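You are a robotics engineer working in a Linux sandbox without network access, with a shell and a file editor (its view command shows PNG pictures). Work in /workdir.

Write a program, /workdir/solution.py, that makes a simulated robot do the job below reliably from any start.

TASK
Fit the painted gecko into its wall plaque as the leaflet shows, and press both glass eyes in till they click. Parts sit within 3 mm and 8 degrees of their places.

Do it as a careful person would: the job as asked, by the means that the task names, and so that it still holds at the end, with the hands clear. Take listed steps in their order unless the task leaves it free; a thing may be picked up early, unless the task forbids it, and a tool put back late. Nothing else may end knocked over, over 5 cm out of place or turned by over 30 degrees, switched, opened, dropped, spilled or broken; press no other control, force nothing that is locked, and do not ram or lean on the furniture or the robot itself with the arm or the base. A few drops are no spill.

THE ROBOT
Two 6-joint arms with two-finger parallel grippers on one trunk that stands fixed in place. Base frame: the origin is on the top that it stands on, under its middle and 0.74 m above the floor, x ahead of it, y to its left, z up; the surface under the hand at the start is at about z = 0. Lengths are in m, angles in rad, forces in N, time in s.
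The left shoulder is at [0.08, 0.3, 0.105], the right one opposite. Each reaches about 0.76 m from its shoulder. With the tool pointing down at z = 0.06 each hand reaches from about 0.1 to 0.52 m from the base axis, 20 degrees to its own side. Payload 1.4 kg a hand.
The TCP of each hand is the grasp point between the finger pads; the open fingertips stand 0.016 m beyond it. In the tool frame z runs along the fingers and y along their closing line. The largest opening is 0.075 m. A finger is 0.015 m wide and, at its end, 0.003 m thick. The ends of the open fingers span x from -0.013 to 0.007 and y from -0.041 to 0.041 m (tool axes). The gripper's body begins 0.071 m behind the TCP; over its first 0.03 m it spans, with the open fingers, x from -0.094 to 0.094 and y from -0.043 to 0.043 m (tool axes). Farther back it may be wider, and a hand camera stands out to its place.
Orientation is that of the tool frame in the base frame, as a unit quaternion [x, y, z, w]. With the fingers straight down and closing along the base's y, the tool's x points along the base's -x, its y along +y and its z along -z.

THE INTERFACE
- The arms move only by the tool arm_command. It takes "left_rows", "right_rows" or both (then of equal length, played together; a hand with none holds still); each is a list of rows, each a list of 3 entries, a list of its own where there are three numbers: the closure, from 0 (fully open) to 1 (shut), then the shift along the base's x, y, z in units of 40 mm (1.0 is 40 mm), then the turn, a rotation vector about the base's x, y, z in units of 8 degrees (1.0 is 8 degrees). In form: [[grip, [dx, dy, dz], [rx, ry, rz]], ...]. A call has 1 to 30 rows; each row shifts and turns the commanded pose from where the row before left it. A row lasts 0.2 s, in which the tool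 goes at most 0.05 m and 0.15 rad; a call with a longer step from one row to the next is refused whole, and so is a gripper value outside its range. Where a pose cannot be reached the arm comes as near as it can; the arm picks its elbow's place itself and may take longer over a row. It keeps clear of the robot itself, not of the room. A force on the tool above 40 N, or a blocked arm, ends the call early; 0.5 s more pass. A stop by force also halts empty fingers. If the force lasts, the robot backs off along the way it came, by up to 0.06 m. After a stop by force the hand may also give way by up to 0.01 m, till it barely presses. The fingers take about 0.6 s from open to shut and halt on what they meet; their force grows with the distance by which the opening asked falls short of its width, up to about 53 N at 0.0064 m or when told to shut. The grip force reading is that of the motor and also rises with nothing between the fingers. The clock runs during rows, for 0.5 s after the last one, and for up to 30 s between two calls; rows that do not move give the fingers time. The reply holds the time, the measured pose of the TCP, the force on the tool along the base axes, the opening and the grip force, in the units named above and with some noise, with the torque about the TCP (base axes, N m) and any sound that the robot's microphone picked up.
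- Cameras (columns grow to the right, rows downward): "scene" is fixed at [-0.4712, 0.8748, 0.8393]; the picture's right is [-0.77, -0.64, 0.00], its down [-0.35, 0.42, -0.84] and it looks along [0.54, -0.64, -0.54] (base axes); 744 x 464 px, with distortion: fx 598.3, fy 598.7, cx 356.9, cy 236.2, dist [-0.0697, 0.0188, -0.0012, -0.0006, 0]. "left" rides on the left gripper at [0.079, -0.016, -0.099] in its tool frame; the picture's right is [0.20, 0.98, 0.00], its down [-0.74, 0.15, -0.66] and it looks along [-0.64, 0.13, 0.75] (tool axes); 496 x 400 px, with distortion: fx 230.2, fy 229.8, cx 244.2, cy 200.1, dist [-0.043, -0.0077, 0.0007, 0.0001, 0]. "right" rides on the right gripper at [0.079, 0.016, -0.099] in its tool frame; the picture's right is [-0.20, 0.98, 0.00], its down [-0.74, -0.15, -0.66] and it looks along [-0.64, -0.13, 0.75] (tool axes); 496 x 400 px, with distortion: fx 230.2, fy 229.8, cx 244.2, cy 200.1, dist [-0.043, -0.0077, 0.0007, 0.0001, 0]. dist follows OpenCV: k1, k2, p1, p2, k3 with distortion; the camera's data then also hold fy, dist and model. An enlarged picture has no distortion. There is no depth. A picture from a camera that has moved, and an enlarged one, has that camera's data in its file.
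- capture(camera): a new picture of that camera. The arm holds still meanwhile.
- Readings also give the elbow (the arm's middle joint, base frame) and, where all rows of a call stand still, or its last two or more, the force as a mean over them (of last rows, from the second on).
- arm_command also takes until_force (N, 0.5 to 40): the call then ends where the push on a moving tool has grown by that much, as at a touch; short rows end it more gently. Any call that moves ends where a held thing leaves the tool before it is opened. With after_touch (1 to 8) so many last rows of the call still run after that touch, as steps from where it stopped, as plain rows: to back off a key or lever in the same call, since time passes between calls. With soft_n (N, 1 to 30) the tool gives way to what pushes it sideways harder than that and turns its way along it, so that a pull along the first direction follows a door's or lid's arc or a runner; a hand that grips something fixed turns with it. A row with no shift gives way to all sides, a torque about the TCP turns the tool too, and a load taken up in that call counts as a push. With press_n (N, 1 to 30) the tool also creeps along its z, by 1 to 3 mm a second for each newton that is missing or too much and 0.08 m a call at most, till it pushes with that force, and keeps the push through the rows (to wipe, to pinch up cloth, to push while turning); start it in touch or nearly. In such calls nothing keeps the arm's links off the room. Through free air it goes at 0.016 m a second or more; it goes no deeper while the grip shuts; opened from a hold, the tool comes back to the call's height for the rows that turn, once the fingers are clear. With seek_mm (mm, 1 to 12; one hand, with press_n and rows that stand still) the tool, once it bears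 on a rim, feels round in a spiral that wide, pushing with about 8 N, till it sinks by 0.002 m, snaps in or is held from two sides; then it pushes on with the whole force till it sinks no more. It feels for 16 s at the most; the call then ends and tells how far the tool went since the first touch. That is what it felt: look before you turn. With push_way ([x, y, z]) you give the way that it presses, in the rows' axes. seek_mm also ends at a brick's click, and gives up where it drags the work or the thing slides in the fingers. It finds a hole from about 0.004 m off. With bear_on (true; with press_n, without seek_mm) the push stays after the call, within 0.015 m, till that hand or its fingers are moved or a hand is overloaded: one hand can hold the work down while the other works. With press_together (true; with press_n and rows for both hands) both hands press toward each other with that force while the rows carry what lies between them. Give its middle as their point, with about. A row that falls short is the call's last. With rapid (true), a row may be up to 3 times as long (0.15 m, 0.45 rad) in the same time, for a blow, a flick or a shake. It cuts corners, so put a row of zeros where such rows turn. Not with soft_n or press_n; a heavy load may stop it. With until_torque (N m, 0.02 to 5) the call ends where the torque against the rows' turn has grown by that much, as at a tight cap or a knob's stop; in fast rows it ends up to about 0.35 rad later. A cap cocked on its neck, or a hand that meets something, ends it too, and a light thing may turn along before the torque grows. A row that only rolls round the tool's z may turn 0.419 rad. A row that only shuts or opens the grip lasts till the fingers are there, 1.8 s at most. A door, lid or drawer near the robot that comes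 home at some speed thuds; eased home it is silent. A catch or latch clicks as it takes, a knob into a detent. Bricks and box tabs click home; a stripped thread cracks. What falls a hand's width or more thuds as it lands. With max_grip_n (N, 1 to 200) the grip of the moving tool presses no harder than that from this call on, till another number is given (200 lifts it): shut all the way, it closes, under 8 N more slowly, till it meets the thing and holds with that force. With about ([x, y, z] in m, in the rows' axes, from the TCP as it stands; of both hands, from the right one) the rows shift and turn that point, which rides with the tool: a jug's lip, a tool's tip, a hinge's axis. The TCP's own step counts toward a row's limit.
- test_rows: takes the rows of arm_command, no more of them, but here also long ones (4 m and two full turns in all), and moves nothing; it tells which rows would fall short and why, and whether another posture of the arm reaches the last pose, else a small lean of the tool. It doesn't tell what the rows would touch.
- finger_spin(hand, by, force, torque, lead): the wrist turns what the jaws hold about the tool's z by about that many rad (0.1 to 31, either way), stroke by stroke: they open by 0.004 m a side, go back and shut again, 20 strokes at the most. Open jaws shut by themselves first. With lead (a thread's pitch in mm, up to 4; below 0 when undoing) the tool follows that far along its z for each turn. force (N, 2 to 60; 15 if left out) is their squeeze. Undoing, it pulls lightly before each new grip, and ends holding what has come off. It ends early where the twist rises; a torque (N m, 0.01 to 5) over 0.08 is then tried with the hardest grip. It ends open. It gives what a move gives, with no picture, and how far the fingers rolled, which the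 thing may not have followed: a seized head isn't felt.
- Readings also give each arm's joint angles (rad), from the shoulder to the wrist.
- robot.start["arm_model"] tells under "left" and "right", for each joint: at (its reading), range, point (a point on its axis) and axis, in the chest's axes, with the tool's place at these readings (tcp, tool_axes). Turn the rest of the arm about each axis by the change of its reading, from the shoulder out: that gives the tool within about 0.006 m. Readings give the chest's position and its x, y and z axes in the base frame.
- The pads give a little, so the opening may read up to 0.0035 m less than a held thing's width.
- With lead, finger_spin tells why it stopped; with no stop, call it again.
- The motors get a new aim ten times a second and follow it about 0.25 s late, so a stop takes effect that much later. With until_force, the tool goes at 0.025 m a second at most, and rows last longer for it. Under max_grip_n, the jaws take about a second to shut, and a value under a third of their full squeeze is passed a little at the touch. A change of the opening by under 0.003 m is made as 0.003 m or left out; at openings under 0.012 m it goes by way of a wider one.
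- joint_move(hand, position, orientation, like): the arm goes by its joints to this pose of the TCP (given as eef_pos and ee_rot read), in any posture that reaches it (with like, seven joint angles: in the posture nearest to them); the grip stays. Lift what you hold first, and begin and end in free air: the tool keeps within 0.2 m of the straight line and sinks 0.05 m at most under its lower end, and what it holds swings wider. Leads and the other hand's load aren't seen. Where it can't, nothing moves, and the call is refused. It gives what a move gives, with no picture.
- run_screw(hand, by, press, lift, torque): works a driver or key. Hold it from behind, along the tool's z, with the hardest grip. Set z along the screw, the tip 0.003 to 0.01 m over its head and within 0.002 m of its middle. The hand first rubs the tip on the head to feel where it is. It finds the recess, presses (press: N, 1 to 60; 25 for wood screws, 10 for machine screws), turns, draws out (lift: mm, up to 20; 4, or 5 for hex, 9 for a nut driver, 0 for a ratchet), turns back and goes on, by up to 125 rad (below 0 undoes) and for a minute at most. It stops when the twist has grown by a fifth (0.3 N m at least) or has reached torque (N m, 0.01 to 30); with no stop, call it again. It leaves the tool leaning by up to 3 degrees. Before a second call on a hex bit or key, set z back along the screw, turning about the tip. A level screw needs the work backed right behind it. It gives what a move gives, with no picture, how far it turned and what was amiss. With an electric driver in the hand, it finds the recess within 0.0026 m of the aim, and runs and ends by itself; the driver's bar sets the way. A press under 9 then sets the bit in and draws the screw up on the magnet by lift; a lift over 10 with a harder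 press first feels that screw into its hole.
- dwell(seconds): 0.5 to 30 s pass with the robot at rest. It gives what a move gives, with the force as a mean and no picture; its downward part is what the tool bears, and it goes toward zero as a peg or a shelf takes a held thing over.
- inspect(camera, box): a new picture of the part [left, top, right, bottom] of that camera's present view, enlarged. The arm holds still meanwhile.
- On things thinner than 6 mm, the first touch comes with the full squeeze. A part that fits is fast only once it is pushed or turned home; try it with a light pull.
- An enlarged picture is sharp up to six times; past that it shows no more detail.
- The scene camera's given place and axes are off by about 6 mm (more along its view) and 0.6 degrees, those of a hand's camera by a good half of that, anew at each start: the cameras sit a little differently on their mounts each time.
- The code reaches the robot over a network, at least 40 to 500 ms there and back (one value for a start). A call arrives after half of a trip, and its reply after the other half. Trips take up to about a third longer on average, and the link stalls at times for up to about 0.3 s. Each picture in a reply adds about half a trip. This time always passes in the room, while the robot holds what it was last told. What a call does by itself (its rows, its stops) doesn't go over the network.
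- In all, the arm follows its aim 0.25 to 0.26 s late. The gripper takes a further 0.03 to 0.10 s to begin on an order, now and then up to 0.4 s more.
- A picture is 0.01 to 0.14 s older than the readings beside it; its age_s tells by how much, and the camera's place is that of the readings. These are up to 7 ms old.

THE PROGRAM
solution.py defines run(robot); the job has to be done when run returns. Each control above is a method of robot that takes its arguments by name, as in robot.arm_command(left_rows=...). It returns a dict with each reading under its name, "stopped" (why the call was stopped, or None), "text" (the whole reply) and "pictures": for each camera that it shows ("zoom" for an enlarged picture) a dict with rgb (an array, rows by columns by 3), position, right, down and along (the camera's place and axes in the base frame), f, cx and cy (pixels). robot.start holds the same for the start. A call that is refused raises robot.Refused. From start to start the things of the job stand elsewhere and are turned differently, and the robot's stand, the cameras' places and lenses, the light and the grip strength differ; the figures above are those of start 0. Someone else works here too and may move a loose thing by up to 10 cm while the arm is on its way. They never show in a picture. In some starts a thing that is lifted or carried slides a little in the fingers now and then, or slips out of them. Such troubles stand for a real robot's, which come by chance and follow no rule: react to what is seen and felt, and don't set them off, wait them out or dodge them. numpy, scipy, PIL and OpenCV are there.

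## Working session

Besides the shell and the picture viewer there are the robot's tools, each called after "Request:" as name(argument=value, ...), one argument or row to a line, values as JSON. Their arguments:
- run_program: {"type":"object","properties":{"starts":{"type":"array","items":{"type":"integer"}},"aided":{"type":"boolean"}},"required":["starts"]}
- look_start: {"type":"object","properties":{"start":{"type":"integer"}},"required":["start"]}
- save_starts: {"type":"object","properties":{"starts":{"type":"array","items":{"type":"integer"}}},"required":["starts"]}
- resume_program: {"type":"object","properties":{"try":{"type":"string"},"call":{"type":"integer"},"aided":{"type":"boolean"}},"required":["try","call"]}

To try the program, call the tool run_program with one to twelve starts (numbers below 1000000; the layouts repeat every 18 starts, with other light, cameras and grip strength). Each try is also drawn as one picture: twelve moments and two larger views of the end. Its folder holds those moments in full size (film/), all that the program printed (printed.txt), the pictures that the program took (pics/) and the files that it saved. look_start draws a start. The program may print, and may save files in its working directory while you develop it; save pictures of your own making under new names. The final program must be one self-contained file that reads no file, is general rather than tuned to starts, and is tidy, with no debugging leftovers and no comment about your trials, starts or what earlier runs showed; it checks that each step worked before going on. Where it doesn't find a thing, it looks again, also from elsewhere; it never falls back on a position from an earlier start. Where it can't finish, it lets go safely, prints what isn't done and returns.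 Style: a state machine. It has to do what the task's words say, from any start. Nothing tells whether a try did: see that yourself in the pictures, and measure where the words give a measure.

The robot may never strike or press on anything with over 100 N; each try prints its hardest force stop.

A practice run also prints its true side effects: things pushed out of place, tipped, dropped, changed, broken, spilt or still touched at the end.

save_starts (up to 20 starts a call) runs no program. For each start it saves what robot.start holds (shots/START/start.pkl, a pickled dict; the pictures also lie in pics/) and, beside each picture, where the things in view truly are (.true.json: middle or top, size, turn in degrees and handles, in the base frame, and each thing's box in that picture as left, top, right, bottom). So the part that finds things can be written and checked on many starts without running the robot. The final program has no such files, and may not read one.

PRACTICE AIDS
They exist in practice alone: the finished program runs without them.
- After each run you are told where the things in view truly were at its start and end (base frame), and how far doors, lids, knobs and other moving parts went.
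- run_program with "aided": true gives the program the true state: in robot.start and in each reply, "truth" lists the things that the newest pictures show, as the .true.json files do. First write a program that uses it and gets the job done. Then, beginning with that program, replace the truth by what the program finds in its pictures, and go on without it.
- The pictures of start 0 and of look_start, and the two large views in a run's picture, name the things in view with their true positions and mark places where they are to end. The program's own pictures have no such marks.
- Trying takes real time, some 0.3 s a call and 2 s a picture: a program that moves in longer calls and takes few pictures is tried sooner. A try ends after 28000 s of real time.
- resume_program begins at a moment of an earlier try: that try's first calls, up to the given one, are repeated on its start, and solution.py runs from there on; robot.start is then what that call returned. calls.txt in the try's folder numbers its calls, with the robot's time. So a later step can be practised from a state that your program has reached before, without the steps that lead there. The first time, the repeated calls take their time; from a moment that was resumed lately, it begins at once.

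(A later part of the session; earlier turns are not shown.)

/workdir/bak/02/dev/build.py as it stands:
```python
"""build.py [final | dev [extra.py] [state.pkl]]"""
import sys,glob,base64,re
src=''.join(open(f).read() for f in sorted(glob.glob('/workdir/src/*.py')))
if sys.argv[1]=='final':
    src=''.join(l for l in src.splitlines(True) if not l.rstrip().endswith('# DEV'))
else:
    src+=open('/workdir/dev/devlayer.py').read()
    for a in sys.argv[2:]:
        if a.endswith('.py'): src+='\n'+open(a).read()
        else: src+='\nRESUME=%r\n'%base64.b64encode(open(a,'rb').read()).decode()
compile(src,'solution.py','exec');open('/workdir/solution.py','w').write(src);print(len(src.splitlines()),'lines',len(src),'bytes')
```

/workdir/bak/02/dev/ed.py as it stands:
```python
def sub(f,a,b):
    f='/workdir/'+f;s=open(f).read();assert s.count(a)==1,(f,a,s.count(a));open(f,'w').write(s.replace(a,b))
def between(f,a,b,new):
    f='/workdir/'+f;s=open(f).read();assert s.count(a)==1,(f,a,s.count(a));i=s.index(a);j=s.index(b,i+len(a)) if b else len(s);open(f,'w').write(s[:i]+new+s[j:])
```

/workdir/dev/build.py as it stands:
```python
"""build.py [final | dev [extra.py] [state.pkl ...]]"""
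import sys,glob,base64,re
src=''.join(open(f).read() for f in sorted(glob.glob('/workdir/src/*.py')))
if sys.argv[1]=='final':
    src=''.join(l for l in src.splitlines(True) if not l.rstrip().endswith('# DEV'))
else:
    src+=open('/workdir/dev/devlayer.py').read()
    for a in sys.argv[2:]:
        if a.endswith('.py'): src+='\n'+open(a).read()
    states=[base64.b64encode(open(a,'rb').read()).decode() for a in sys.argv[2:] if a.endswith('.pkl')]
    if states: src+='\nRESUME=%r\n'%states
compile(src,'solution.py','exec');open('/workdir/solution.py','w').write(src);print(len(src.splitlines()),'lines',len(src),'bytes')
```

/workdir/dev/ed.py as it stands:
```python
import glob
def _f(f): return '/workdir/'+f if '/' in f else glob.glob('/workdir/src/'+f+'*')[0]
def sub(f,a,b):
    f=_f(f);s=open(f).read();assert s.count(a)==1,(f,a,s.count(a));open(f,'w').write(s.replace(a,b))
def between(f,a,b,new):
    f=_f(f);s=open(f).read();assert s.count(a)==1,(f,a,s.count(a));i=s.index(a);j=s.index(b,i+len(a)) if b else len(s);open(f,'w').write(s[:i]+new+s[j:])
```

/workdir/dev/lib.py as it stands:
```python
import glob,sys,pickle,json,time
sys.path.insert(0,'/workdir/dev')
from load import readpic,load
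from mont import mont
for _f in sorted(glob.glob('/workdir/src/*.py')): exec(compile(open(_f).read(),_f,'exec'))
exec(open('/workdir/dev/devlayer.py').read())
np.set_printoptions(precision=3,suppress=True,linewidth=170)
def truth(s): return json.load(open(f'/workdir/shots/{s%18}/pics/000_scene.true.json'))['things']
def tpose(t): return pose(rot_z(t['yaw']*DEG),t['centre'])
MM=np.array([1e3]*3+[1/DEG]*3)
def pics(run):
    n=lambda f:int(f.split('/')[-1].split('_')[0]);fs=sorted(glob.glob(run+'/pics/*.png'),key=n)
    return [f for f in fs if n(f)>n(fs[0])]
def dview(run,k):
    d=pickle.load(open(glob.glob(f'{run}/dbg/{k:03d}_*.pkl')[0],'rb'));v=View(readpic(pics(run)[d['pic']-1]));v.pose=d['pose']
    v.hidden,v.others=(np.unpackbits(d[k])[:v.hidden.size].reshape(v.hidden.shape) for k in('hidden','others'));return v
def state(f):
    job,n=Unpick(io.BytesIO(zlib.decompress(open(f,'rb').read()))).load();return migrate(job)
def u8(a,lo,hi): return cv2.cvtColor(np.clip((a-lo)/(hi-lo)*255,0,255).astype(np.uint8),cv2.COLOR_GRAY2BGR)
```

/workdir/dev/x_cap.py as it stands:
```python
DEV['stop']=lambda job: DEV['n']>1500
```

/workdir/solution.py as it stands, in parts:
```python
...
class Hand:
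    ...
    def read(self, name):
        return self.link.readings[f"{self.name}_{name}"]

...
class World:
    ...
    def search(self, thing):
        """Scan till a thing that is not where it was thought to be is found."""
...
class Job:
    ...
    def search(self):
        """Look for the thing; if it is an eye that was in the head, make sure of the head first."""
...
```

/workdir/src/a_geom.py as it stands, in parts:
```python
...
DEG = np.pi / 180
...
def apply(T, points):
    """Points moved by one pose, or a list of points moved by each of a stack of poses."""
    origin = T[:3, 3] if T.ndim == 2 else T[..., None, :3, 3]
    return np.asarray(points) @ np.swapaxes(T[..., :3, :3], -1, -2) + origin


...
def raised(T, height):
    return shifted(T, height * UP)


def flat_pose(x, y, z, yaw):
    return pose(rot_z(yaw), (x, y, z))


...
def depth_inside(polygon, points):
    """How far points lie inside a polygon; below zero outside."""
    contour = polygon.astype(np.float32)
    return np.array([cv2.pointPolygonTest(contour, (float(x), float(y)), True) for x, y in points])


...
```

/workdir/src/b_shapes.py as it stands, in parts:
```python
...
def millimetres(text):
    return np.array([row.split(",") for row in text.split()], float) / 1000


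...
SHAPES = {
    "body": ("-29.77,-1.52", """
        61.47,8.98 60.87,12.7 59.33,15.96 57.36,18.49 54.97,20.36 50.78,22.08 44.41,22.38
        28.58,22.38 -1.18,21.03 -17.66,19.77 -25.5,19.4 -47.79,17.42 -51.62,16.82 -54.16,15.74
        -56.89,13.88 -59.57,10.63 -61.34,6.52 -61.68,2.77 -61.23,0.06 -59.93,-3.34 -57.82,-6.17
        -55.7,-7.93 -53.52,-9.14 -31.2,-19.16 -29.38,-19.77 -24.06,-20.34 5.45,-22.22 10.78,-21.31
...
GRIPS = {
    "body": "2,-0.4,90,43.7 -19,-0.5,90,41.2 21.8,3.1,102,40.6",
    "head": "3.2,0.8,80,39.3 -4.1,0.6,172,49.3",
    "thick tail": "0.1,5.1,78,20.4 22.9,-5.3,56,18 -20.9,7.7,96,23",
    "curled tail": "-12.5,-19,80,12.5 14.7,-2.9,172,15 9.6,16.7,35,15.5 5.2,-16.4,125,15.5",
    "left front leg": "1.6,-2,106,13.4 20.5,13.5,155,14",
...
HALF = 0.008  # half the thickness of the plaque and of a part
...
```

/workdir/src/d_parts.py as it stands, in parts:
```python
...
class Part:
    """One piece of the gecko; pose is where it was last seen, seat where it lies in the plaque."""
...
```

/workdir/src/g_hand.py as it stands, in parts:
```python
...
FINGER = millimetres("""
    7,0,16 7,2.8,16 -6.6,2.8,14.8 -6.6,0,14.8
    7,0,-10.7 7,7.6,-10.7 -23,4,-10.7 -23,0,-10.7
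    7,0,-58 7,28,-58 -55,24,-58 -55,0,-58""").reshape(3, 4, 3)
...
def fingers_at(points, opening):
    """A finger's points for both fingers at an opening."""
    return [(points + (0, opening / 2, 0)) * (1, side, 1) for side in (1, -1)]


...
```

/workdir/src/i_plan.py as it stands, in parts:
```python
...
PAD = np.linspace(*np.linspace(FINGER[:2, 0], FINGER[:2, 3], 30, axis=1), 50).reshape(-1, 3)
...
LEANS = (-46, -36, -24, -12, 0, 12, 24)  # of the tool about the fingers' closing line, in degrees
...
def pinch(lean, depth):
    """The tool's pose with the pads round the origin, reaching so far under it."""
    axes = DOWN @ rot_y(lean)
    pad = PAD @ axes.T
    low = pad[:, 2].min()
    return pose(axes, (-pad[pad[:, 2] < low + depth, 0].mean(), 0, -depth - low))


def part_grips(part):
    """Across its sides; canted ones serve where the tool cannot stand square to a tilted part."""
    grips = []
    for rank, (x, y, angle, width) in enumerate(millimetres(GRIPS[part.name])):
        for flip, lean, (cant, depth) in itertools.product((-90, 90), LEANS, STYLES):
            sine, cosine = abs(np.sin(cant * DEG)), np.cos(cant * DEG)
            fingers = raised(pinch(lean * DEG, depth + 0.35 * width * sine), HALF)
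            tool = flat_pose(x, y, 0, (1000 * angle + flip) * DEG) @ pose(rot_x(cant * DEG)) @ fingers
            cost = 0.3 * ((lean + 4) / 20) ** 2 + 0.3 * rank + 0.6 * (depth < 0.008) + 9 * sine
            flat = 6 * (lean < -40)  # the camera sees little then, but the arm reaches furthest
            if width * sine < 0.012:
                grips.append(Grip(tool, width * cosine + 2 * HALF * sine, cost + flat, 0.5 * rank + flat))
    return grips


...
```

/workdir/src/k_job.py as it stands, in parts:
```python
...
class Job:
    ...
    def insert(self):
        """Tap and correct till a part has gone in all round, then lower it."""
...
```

```bash
cd /workdir; cat > /tmp/e1.py <<'E'
import sys; sys.path.insert(0,'dev')
from ed import *
sub('i_plan','''def part_grips(part):
''','''def crowding(part, tool, opening):
    """How far the fingers' sloping back edges reach into a wider stretch of the part itself."""
    points = apply(tool, np.vstack(fingers_at(PAD[-30:-10], opening)))
    return np.minimum(depth_inside(part.outline, points[:, :2]), HALF - points[:, 2]).max()


def part_grips(part):
''')
sub('i_plan','''            flat = 6 * (lean < -40)''','''            cost += np.interp(crowding(part, tool, width + 0.012), (-0.0006, 0.001), (0, 1.5)) * (cant == 0)
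            flat = 6 * (lean < -40)''')
E
python3 /tmp/e1.py; python3 dev/build.py dev dev/x_cap.py; cat > dev/t_self2.py <<'E'
from lib import *
print(PAD[-30],PAD[-11],PAD[-1])
for n in SHAPES:
    p=Part(n);t=time.time();gs=part_grips(p);t=time.time()-t
    for rank,(x,y,angle,width) in enumerate(millimetres(GRIPS[n])):
        for flip in (-90,90):
            row=[]
            for lean in LEANS:
                T=flat_pose(x,y,0,(1000*angle+flip)*DEG)@raised(pinch(lean*DEG,0.0085),HALF)
                row.append('%4.1f'%(crowding(p,T,width+.012)*1e3))
            print(n.ljust(16),rank,'%3d'%flip,' '.join(row),'%.2f'%t)
E
python3 dev/t_self2.py; python3 dev/t_plan.py 0 1 2 3 4 5 6 7 8 9 10 11 12 13 14 15 16 17 | cut -c1-330
```

```text
2668 lines 134236 bytes
[ 0.007  0.    -0.011] [-0.013  0.    -0.011] [-0.023  0.    -0.011]
body             0 -90 -10.0 -13.1 -15.9 -17.6 -18.2 -15.2 -12.3 0.04
body             0  90 -10.0 -13.1 -15.9 -17.6 -18.2 -15.2 -12.3 0.04
body             1 -90 -10.0 -13.1 -15.9 -17.6 -18.2 -15.2 -12.3 0.04
body             1  90 -10.0 -13.1 -15.9 -17.6 -18.2 -15.2 -12.3 0.04
body             2 -90 -10.0 -13.1 -15.9 -17.6 -18.2 -15.2 -12.3 0.04
body             2  90 -10.3 -13.1 -15.9 -17.6 -18.2 -15.2 -12.3 0.04
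head             0 -90 -10.4 -13.1 -15.9 -17.6 -18.2 -15.2 -12.3 0.03
head             0  90 -10.0 -13.1 -15.9 -17.6 -18.2 -15.2 -12.3 0.03
head             1 -90 -10.0 -13.1 -15.9 -17.6 -18.2 -15.2 -12.3 0.03
head             1  90 -10.0 -13.1 -15.9 -17.6 -18.2 -15.2 -12.3 0.03
thick tail       0 -90 -10.0 -13.1 -15.9 -17.6 -18.2 -15.2 -12.3 0.04
thick tail       0  90 -10.0 -13.1 -15.9 -17.6 -18.2 -15.2 -12.3 0.04
thick tail       1 -90 -10.0 -13.1 -15.9 -17.6 -18.2 -15.2 -12.3 0.04
thick tail       1  90 -10.0 -13.1 -15.9 -17.6 -18.2 -15.2 -12.3 0.04
thick tail       2 -90 -10.0 -13.1 -15.9 -17.6 -18.2 -15.2 -12.3 0.04
thick tail       2  90 -10.0 -13.1 -15.9 -17.6 -18.2 -15.2 -12.3 0.04
curled tail      0 -90 -11.5 -13.1 -15.9 -17.6 -18.2 -15.2 -12.3 0.06
curled tail      0  90 -10.0 -13.1 -15.9 -17.6 -18.2 -15.2 -12.3 0.06
curled tail      1 -90 -10.0 -13.1 -15.9 -17.6 -18.2 -15.2 -12.3 0.06
curled tail      1  90 -10.0 -13.1 -15.9 -17.6 -18.2 -15.2 -12.3 0.06
curled tail      2 -90 -11.5 -13.1 -15.9 -17.6 -18.2 -15.2 -12.3 0.06
curled tail      2  90 -10.0 -13.1 -15.9 -17.6 -18.2 -15.2 -12.3 0.06
curled tail      3 -90 -10.0 -13.1 -15.9 -17.6 -18.2 -15.2 -12.3 0.06
curled tail      3  90 -10.0 -13.1 -15.9 -17.6 -18.2 -15.2 -12.3 0.06
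left front leg   0 -90 -10.0 -13.1 -15.9 -17.6 -18.2 -15.2 -12.3 0.02
left front leg   0  90 -10.0 -13.1 -15.9 -17.6 -18.2 -15.2 -12.3 0.02
left front leg   1 -90 -10.0 -13.1 -15.9 -17.6 -18.2 -15.2 -12.3 0.02
left front leg   1  90 -11.5 -13.1 -15.9 -17.6 -18.2 -15.2 -12.3 0.02
right front leg  0 -90 -10.0 -13.1 -15.9 -17.6 -18.2 -15.2 -12.3 0.02
right front leg  0  90 -10.0 -13.1 -15.9 -17.6 -18.2 -15.2 -12.3 0.02
right front leg  1 -90 -11.5 -13.1 -15.9 -17.6 -18.2 -15.2 -12.3 0.02
right front leg  1  90 -10.0 -13.1 -15.9 -17.6 -18.2 -15.2 -12.3 0.02
left hind leg    0 -90 -10.0 -13.1 -15.9 -17.6 -18.2 -15.2 -12.3 0.03
left hind leg    0  90 -10.0 -13.1 -15.9 -17.6 -18.2 -15.2 -12.3 0.03
left hind leg    1 -90 -10.0 -13.1 -15.9 -17.6 -18.2 -15.2 -12.3 0.03
left hind leg    1  90 -10.8 -13.1 -15.9 -17.6 -18.2 -15.2 -12.3 0.03
right hind leg   0 -90 -10.0 -13.1 -15.9 -17.6 -18.2 -15.2 -12.3 0.03
right hind leg   0  90 -10.0 -13.1 -15.9 -17.6 -18.2 -15.2 -12.3 0.03
right hind leg   1 -90 -10.0 -13.1 -15.9 -17.6 -18.2 -15.2 -12.3 0.03
right hind leg   1  90 -11.5 -13.1 -15.9 -17.6 -18.2 -15.2 -12.3 0.03
0 5.2s body: . > . | head: . | tt: . | cc: . | lf: . | rf: . | lh: . | rh: . | eye: . > . | eye: .
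1 3.4s body: . | head: . | tt: . | cc: . | lf: . | rf: . | lh: . | rh: . | eye: . | eye: .
2 5.6s body: . | head: . | tt: . | cc: . > . | lf: . | rf: . | lh: . | rh: . | eye: . | eye: .
3 8.8s body: . > . | head: . > . | tt: . | cc: . > . | lf: . | rf: . | lh: . | rh: . > . | eye: . | eye: .
4 6.9s body: . | head: . > . | tt: . > . | cc: . | lf: . | rf: . | lh: . | rh: . | eye: ls(0.30,0.22) c4.9 g1.7 cl99 > . | eye: .
5 4.8s body: . | head: . | tt: . | cc: . | lf: . | rf: . | lh: . | rh: . | eye: . > . | eye: .
6 5.7s body: . | head: . > . | tt: . | cc: . | lf: . | rf: . > . | lh: . | rh: . > . | eye: . | eye: .
7 7.0s body: . > . | head: . > . | tt: . | cc: . | lf: . | rf: . > . | lh: . | rh: . > . | eye: . | eye: .
8 5.5s body: . | head: . | tt: . | cc: . | lf: . | rf: . > . | lh: . | rh: . | eye: ls(0.26,0.28) c12.1 g0.0 cl99 > . | eye: .
9 5.5s body: . | head: . | tt: . | cc: . | lf: . | rf: . > . | lh: . | rh: . | eye: ls(0.28,0.18) c6.4 g2.7 cl99 > . | eye: .
10 5.1s body: . | head: . > . | tt: . | cc: . | lf: . | rf: . | lh: . | rh: . > .
11 7.0s body: . | head: . > . | tt: . > . | cc: . | lf: . | rf: . > . | lh: . | rh: . | eye: . > . | eye: .
12 6.5s body: . | head: . | tt: . | cc: . > . | lf: . | rf: . > . | lh: . | rh: . | eye: . | eye: .
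13 4.5s body: . | head: . | tt: . | cc: . | lf: . | rf: . | lh: . | rh: . | eye: . > . | eye: .
14 7.2s body: . | head: . | tt: . > . | cc: . | lf: . | rf: . > . | lh: . | rh: ls(0.28,0.38) c4.6 g0.6 cl20 > . | eye: . > . | eye: .
15 7.6s body: . | head: . | tt: . | cc: . | lf: . | rf: . > . | lh: . | rh: . > . | eye: . > . | eye: .
16 5.7s body: . | head: . | tt: . | cc: . | lf: . | rf: . > . | lh: . | rh: . | eye: . > . | eye: .
17 6.2s body: . > . | head: . > . | tt: . | cc: . | lf: . | rf: . > . | lh: . | rh: . | eye: .
```

```bash
cd /workdir; cat > /tmp/e1.py <<'E'
import sys; sys.path.insert(0,'dev')
from ed import *
sub('i_plan','''    points = apply(tool, np.vstack(fingers_at(PAD[-30:-10], opening)))''','''    points = apply(tool, np.vstack(fingers_at(np.linspace(*FINGER[:2, 3], 20), opening)))''')
E
python3 /tmp/e1.py; python3 dev/build.py dev dev/x_cap.py; python3 dev/t_self2.py | cut -c1-70; python3 dev/t_plan.py 0 1 2 3 4 5 6 7 8 9 10 11 12 13 14 15 16 17 | cut -c1-330
```

```text
2668 lines 134255 bytes
[ 0.007  0.    -0.011] [-0.013  0.    -0.011] [-0.023  0.    -0.011]
body             0 -90 -5.9 -5.9 -5.9 -5.8 -5.7 -5.5 -5.3 0.04
body             0  90 -6.8 -6.8 -6.8 -6.7 -6.6 -6.5 -6.3 0.04
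body             1 -90 -5.7 -5.7 -5.7 -5.6 -5.4 -5.1 -4.9 0.04
body             1  90 -6.8 -6.8 -6.8 -6.7 -6.7 -6.6 -6.5 0.04
body             2 -90 -7.9 -8.0 -8.0 -7.8 -7.6 -7.4 -7.1 0.04
body             2  90 -5.5 -5.6 -5.5 -5.3 -4.8 -4.3 -3.7 0.04
head             0 -90 -6.0 -6.0 -6.0 -6.0 -6.0 -6.0 -6.0 0.03
head             0  90 -7.0 -7.0 -7.0 -6.9 -6.8 -6.7 -6.5 0.03
head             1 -90 -3.5 -3.6 -3.5 -3.0 -1.9 -0.6 -0.2 0.03
head             1  90 -3.4 -3.4 -3.4 -3.0 -1.9 -1.3 -1.3 0.03
thick tail       0 -90 -6.7 -6.7 -6.6 -5.9 -5.1 -4.1 -3.2 0.04
thick tail       0  90 -5.8 -5.8 -5.8 -5.8 -5.4 -4.2 -3.1 0.04
thick tail       1 -90 -6.4 -6.4 -6.4 -6.4 -6.3 -6.3 -6.2 0.04
thick tail       1  90 -5.9 -5.9 -5.9 -5.8 -4.8 -4.0 -2.9 0.04
thick tail       2 -90 -5.4 -5.5 -5.4 -5.0 -4.5 -3.8 -2.9 0.04
thick tail       2  90 -5.8 -5.8 -5.8 -5.6 -5.4 -5.3 -5.4 0.04
curled tail      0 -90 -4.9 -4.9 -4.7 -4.0 -2.8 -1.7 -0.4 0.06
curled tail      0  90 -6.6 -6.7 -6.6 -6.5 -6.3 -6.2 -6.2 0.06
curled tail      1 -90 -3.2 -3.2 -3.2 -2.8 -1.8 -0.6  0.1 0.06
curled tail      1  90 -2.8 -2.8 -2.9 -2.4 -1.3 -0.6  0.6 0.06
curled tail      2 -90 -5.0 -5.1 -4.8 -4.2 -3.1 -1.7 -1.0 0.06
curled tail      2  90 -5.9 -5.9 -5.9 -5.9 -5.9 -5.9 -5.9 0.06
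curled tail      3 -90 -3.7 -3.7 -3.7 -3.0 -2.1 -0.6 -0.0 0.06
curled tail      3  90 -2.9 -3.0 -2.9 -2.5 -1.5 -0.6  0.5 0.06
left front leg   0 -90 -5.0 -5.0 -4.8 -4.1 -2.7 -1.7 -0.2 0.03
left front leg   0  90 -4.4 -4.5 -4.4 -3.3 -2.1 -0.6  0.2 0.03
left front leg   1 -90 -5.7 -5.9 -5.7 -5.5 -5.4 -5.4 -5.4 0.03
left front leg   1  90 -4.8 -4.9 -4.6 -4.0 -2.7 -1.7 -0.2 0.03
right front leg  0 -90 -3.4 -3.5 -3.4 -2.9 -1.6 -0.6  0.6 0.03
right front leg  0  90 -2.7 -2.8 -2.9 -2.2 -0.8  0.0  0.6 0.03
right front leg  1 -90 -4.3 -4.4 -4.3 -3.3 -2.1 -0.8 -0.1 0.03
right front leg  1  90 -5.9 -6.0 -5.9 -5.9 -5.9 -5.9 -6.0 0.03
left hind leg    0 -90 -4.3 -4.4 -4.3 -3.2 -2.1 -0.6  0.3 0.03
left hind leg    0  90 -5.0 -5.1 -4.8 -3.9 -2.2 -1.1 -0.2 0.03
left hind leg    1 -90 -5.8 -5.8 -5.8 -5.8 -5.8 -5.8 -5.8 0.03
left hind leg    1  90 -3.5 -3.6 -3.5 -3.0 -1.6 -0.6  0.6 0.03
right hind leg   0 -90 -3.2 -3.3 -3.2 -2.7 -1.3 -0.5  0.6 0.03
right hind leg   0  90 -4.1 -4.2 -4.1 -3.0 -2.1 -0.6  0.6 0.03
right hind leg   1 -90 -5.8 -5.9 -5.8 -5.7 -5.7 -5.7 -5.7 0.03
right hind leg   1  90 -3.4 -3.5 -3.4 -2.9 -1.5 -0.6  0.6 0.03
0 5.1s body: . > . | head: . | tt: . | cc: . | lf: . | rf: . | lh: . | rh: . | eye: . > . | eye: .
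1 3.4s body: . | head: . | tt: . | cc: . | lf: . | rf: . | lh: . | rh: . | eye: . | eye: .
2 5.6s body: . | head: . | tt: . | cc: . > . | lf: . | rf: . | lh: . | rh: . | eye: . | eye: .
3 8.4s body: . > . | head: . > . | tt: . | cc: . > . | lf: . | rf: . | lh: . | rh: . > . | eye: . | eye: .
4 6.4s body: . | head: . > . | tt: . > . | cc: . | lf: . | rf: . | lh: . | rh: . | eye: ls(0.30,0.22) c4.9 g1.7 cl99 > . | eye: .
5 4.3s body: . | head: . | tt: . | cc: . | lf: . | rf: . | lh: . | rh: . | eye: . > . | eye: .
6 6.5s body: . | head: . > . | tt: . | cc: . | lf: . | rf: . > . | lh: . | rh: . > . | eye: . | eye: .
7 7.1s body: . > . | head: . > . | tt: . | cc: . | lf: . | rf: . > . | lh: . | rh: . > . | eye: . | eye: .
8 5.5s body: . | head: . | tt: . | cc: . | lf: . | rf: . > . | lh: . | rh: . | eye: ls(0.26,0.28) c12.1 g0.0 cl99 > . | eye: .
9 5.2s body: . | head: . | tt: . | cc: . | lf: . | rf: . > . | lh: . | rh: . | eye: ls(0.28,0.18) c6.4 g2.7 cl99 > . | eye: .
10 5.3s body: . | head: . > . | tt: . | cc: . | lf: . | rf: . | lh: . | rh: . > .
11 7.6s body: . | head: . > . | tt: . > . | cc: . | lf: . | rf: . > . | lh: . | rh: . | eye: . > . | eye: .
12 6.4s body: . | head: . | tt: . | cc: . > . | lf: . | rf: . > . | lh: . | rh: . | eye: . | eye: .
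13 4.4s body: . | head: . | tt: . | cc: . | lf: . | rf: . | lh: . | rh: . | eye: . > . | eye: .
14 7.5s body: . | head: . | tt: . > . | cc: . | lf: . | rf: . > . | lh: . | rh: ls(0.28,0.30) c5.2 g1.3 cl21 > . | eye: . > . | eye: .
15 7.8s body: . | head: . | tt: . | cc: . | lf: . | rf: . > . | lh: . | rh: . > . | eye: . > . | eye: .
16 5.6s body: . | head: . | tt: . | cc: . | lf: . | rf: . > . | lh: . | rh: . | eye: . > . | eye: .
17 5.8s body: . > . | head: . > . | tt: . | cc: . | lf: . | rf: . > . | lh: . | rh: . | eye: .
```

```bash
cd /workdir; cat > /tmp/e1.py <<'E'
import sys; sys.path.insert(0,'dev')
from ed import *
sub('i_plan','(-0.0006, 0.001), (0, 1.5)) * (cant == 0)','(-0.0015, 0.001), (0, 1.5)) * (cant == 0)')
E
python3 /tmp/e1.py; cat dev/build.py; python3 dev/build.py final; cat > dev/lint.py <<'E'
import ast,re,sys,collections,builtins
src=open('/workdir/solution.py').read()
tree=ast.parse(src)
for i,l in enumerate(src.split('\n'),1):
    if len(l)>118: print('long',i,len(l))
    if re.search(r'DEV|note\(|show\(|checkpoint|report\(|dev_run|\bMM\b|traceback|pickle|open\(|truth',l): print('leftover',i,l)
    if l.rstrip()!=l: print('trailing',i)
names=collections.Counter();defs=[]
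for n in ast.walk(tree):
    if isinstance(n,ast.Name):
        if isinstance(n.ctx,ast.Load): names[n.id]+=1
    elif isinstance(n,ast.Attribute):
        if isinstance(n.ctx,ast.Load): names[n.attr]+=1
        else: defs.append((n.attr,n.lineno))
    elif isinstance(n,(ast.FunctionDef,ast.ClassDef)): defs.append((n.name,n.lineno))
    elif isinstance(n,(ast.Import,ast.ImportFrom)): defs+= [((a.asname or a.name),n.lineno) for a in n.names]
for n in tree.body+[m for c in tree.body if isinstance(c,ast.ClassDef) for m in c.body]:
    if isinstance(n,ast.Assign):
        defs+=[(t.id,n.lineno) for x in n.targets for t in ast.walk(x) if isinstance(t,ast.Name)]
print('unused',sorted({d for d,l in defs if not names[d]}))
for f in ast.walk(tree):
    if isinstance(f,ast.FunctionDef):
        st={n.id for n in ast.walk(f) if isinstance(n,ast.Name) and isinstance(n.ctx,ast.Store)}|{a.arg for a in f.args.args}
        ld={n.id for n in ast.walk(f) if isinstance(n,ast.Name) and isinstance(n.ctx,ast.Load)}
        u=st-ld-{'_','self'}
        if u: print('unused local',f.name,u)
import symtable
g={}
exec(compile(src,'s','exec'),g)
def walk(t):
    for s in t.get_symbols():
        if s.is_global() and s.is_referenced() and s.get_name() not in g and not hasattr(builtins,s.get_name()): print('undefined',t.get_name(),s.get_name())
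    for c in t.get_children(): walk(c)
walk(symtable.symtable(src,'s','exec'))
E
python3 dev/lint.py
```

```text
"""build.py [final | dev [extra.py] [state.pkl ...]]"""
import sys,glob,base64,re
src=''.join(open(f).read() for f in sorted(glob.glob('/workdir/src/*.py')))
if sys.argv[1]=='final':
    src=''.join(l for l in src.splitlines(True) if not l.rstrip().endswith('# DEV'))
else:
    src+=open('/workdir/dev/devlayer.py').read()
    for a in sys.argv[2:]:
        if a.endswith('.py'): src+='\n'+open(a).read()
    states=[base64.b64encode(open(a,'rb').read()).decode() for a in sys.argv[2:] if a.endswith('.pkl')]
    if states: src+='\nRESUME=%r\n'%states
compile(src,'solution.py','exec');open('/workdir/solution.py','w').write(src);print(len(src.splitlines()),'lines',len(src),'bytes')
leftover 1055         except self.robot.Refused as refusal:  # DEV
leftover 1056             note("REFUSED", refusal, loud=True)  # DEV
leftover 1057             return False  # DEV
leftover 1277                 note("held up", self.name, reply["stopped"], reply["text"][:150].replace("\n", " | "))  # DEV
long 1339 176
leftover 1339             note("pushed", level, demand, "F", self.read("mean force"), "tip", (tip - start) * 1e3, "turn", rotvec(self.reading() @ inv(touch)) / DEG, self.link.clicked)  # DEV
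leftover 1375             note("resync", self.name, self.lag() * 1e3)  # DEV
leftover 1400         note("calibrate before", self.misfit(start)[36:].std(), "after", self.misfit(x)[36:].std())  # DEV
long 1662 119
leftover 1783         note("go", hand.name, tool[:3, 3], route and len(route))  # DEV
leftover 1866         show(view, part, fit)  # DEV
leftover 1904         show(view, eye, fit, "z %.4f miss %.1f" % (eye.pose[2, 3], misses[odds.argmin()] * 1e3))  # DEV
leftover 1912         else:  # DEV
leftover 1913             show(view, thing, None)  # DEV
leftover 1933                 show(view, None, None, "suspect %s" % middle)  # DEV
leftover 1942             else:  # DEV
leftover 1943                 show(view, None, None, "no eye %s" % point)  # DEV
leftover 1978             show(view, self.plaque, fit)  # DEV
leftover 1991         show(view, self.plaque, fit)  # DEV
leftover 1995             show(view, self.plaque, fit)  # DEV
leftover 2007         show(view, hand.held, fit)  # DEV
leftover 2009             note("hold change", untwist(inv(hand.hold) @ hand.mount @ fit.M) * MM)  # DEV
leftover 2020             show(view, part, fit)  # DEV
leftover 2031         note("SEAT raw", part.name, untwist(inv(part.place) @ seat) * MM)  # DEV
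leftover 2035         note("SEAT", part.name, untwist(offset) * MM, stretch)  # DEV
leftover 2047         show(view, self.head, head)  # DEV
leftover 2053         show(view, eye, fit)  # DEV
leftover 2057         note("EYE", untwist(offset) * MM, fit.counts, fit.shares)  # DEV
leftover 2127             checkpoint(self)  # DEV
leftover 2131                 note(traceback.format_exc()[-700:], loud=True)  # DEV
leftover 2191                     show(view, world.plaque, fit)  # DEV
leftover 2211         report(world)  # DEV
leftover 2250             note("plan", self.thing.name, move and describe(move))  # DEV
leftover 2274             note("second look failed")  # DEV
leftover 2276         note("correction", untwist(inv(move.pick) @ pick) * MM)  # DEV
leftover 2284             note("ground", (hand.tool() - pick)[:3, 3] * 1e3, hand.read("force"))  # DEV
leftover 2288         note("at pick", (hand.tool() - pick)[:3, 3] * 1e3, untwist(inv(pick) @ hand.tool()) * MM)  # DEV
leftover 2310             note("width", hand.width(), grip.width)  # DEV
leftover 2329             note("onward", describe(move))  # DEV
long 2353 125
leftover 2353         note("offset", untwist(offset) * MM, "F", hand.read("force"), "lag", (hand.aim - hand.reading())[:3, 3] * 1e3)  # DEV
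leftover 2393         note("TAPS", self.thing.name, hand.name, tap, loud=tap > 5)  # DEV
leftover 2428         note("RIM", self.position() * 1e3, hand.read("force"))  # DEV
leftover 2435             at = self.position()  # DEV
leftover 2438                 note("  landed", self.position() * 1e3, (self.height() - rim) * 1e3, hand.read("force"))  # DEV
long 2441 131
leftover 2441             note("PEG", hand.name, spot[:2] * 1e3, "at", at * 1e3, "to", self.position() * 1e3, (self.height() - rim) * 1e3)  # DEV
leftover 2450         note("REGAIN", self.thing.name, hand.width(), loud=True)  # DEV
leftover 2522             note("press offset", (hand.tool() - plaque @ tool)[:3, 3] * 1e3)  # DEV
leftover 2568     return dev_run(robot)  # DEV
leftover 2573 import pickle, time, io, os, base64, traceback, zlib
leftover 2575 MM = np.array([1e3] * 3 + [1 / DEG] * 3)
leftover 2577 DEV = dict(n=0, pics=0, log=[], out=None, job=None, t=0, truth=None, stop=None, k=0)
long 2582 125
leftover 2585 def note(*a, loud=False):
leftover 2586     line = '%d t%.0f ' % (DEV['n'], DEV['t']) + ' '.join(_s(v) for v in a)
leftover 2588     if DEV['out']: DEV['out'].write(line + '\n'); DEV['out'].flush()
long 2590 284
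leftover 2591 def show(view, thing, fit, text=''):
leftover 2592     if not DEV['out']: return
long 2594 144
leftover 2594         view.im = view.rgb[:, :, ::-1].astype(np.uint8).copy(); view.lines = 0; DEV['k'] += 1; view.file = 'dbg/%03d_c%d' % (DEV['k'], DEV['n'])
long 2595 156
leftover 2595         pickle.dump(dict(pose=view.pose, pic=view.number, hidden=np.packbits(view.hidden), others=np.packbits(view.others)), open(view.file + '.pkl', 'wb'))
long 2596 127
long 2599 135
long 2602 120
long 2609 167
leftover 2609     note('  saw' if fit else '  MISS', view.file[4:7], label, *([W[:3, 3], 'yaw %.1f tilt %.1f' % (yaw_of(W) / DEG, tilt_of(W) / DEG), fit.counts[:3]] if fit else []))
leftover 2612     _init(self, picture); self.number = DEV['pics']
leftover 2618             r = getattr(s.robot, name)(**kw); DEV['n'] += 1; DEV['t'] = r.get('time_s', DEV['t'])
leftover 2619             if name in ('capture', 'inspect'): DEV['pics'] += 1
leftover 2620             if 'truth' in r: DEV['truth'] = r['truth']
long 2621 120
leftover 2621             DEV['log'].append(dict(n=DEV['n'], name=name, kw=kw, reply={k: v for k, v in r.items() if k != 'pictures'}))
leftover 2623             if heard: note('HEARD', heard, loud=True)
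leftover 2626 class Pick(pickle.Pickler):
long 2628 119
leftover 2631 class Unpick(pickle.Unpickler):
leftover 2632     def persistent_load(s, k): return DEV.get('robot') if k == 'robot' else None if k == 'none' else globals()[k]
leftover 2633 def checkpoint(job):
leftover 2634     note('==', job.state.name, getattr(job.thing, 'name', ''))
leftover 2635     if not DEV['out']: return
long 2636 148
leftover 2636     b = io.BytesIO(); Pick(b).dump((job, DEV['n'])); open('state/%04d_%s.pkl' % (DEV['n'], job.state.name), 'wb').write(zlib.compress(b.getvalue()))
leftover 2637     if DEV['stop'] and DEV['stop'](job): raise StopIteration
leftover 2638 def dev_run(robot):
long 2639 127
leftover 2639     os.makedirs('dbg', exist_ok=True); os.makedirs('state', exist_ok=True); DEV['out'] = open('log.txt', 'w'); t0 = time.time()
leftover 2640     rec = DEV['robot'] = Recorder(robot)
long 2644 174
leftover 2644             job, DEV['n'] = min(states, key=lambda s: sum(norm(np.subtract(s[0].world.hands[0].link.readings[k], robot.start[k])) for k in ('left_eef_pos', 'right_eef_pos')))
leftover 2646         DEV["job"] = migrate(job)
leftover 2650         note(traceback.format_exc(), loud=True)
leftover 2651     pickle.dump(DEV['log'], open('log.pkl', 'wb'))
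leftover 2652     w = DEV['job'].world
long 2653 249
leftover 2653     note('end: calls', DEV['n'], 'pics', DEV['pics'], 'real %.0f' % (time.time() - t0), 'cpu %.0f' % time.process_time(), 'MB', __import__('resource').getrusage(0).ru_maxrss >> 10, 'attempts', [DEV['job'].attempts[t] for t in w.things()], loud=True)
long 2654 200
leftover 2654     note('errors', *[h.errors[k:k+6] * (MM if k else 1 / DEG) for h in w.hands for k in (0, 6, 12)], 'leaflet', None if w.leaflet is None else w.leaflet[:3, 3], 'boards', [b[:3, 3] for b in w.boards])
leftover 2655 def report(w):
leftover 2656     T = DEV['robot'].start.get('truth')
long 2657 191
leftover 2657     note('furniture', None if w.leaflet is None else w.leaflet[:3, 3], [np.r_[b[:2, 3] * 1e3, yaw_of(b) / DEG] for b in w.boards], 'plaque', w.plaque.pose[:3, 3], yaw_of(w.plaque.pose) / DEG)
long 2658 149
leftover 2658     for t in w.things(): note('  known', t.name, None if t.pose is None else t.pose[:3, 3], None if t.pose is None else round(tilt_of(t.pose) / DEG))
leftover 2668 DEV['stop']=lambda job: DEV['n']>1500
unused ['LONG', '__getattr__', '__setstate__', 'align', 'approach', 'calibrate', 'carry', 'choose', 'give_up', 'grasp', 'insert', 'persistent_id', 'persistent_load', 'prepare', 'regain', 'release', 'retreat', 'set_down', 'survey', 'verify']
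unused local report {'T'}
unused local persistent_id {'s'}
unused local persistent_load {'s'}
undefined top cantTraceback (most recent call last):
  File "/workdir/dev/build.py", line 12, in <module>
    compile(src,'solution.py','exec');open('/workdir/solution.py','w').write(src);print(len(src.splitlines()),'lines',len(src),'bytes')
    ~~~~~~~^^^^^^^^^^^^^^^^^^^^^^^^^^
  File "solution.py", line 2243
    """Plan, go near and look; plan anew until the hand is where the plan wants it."""
    ^^^^
IndentationError: expected an indented block after 'if' statement on line 2242
```

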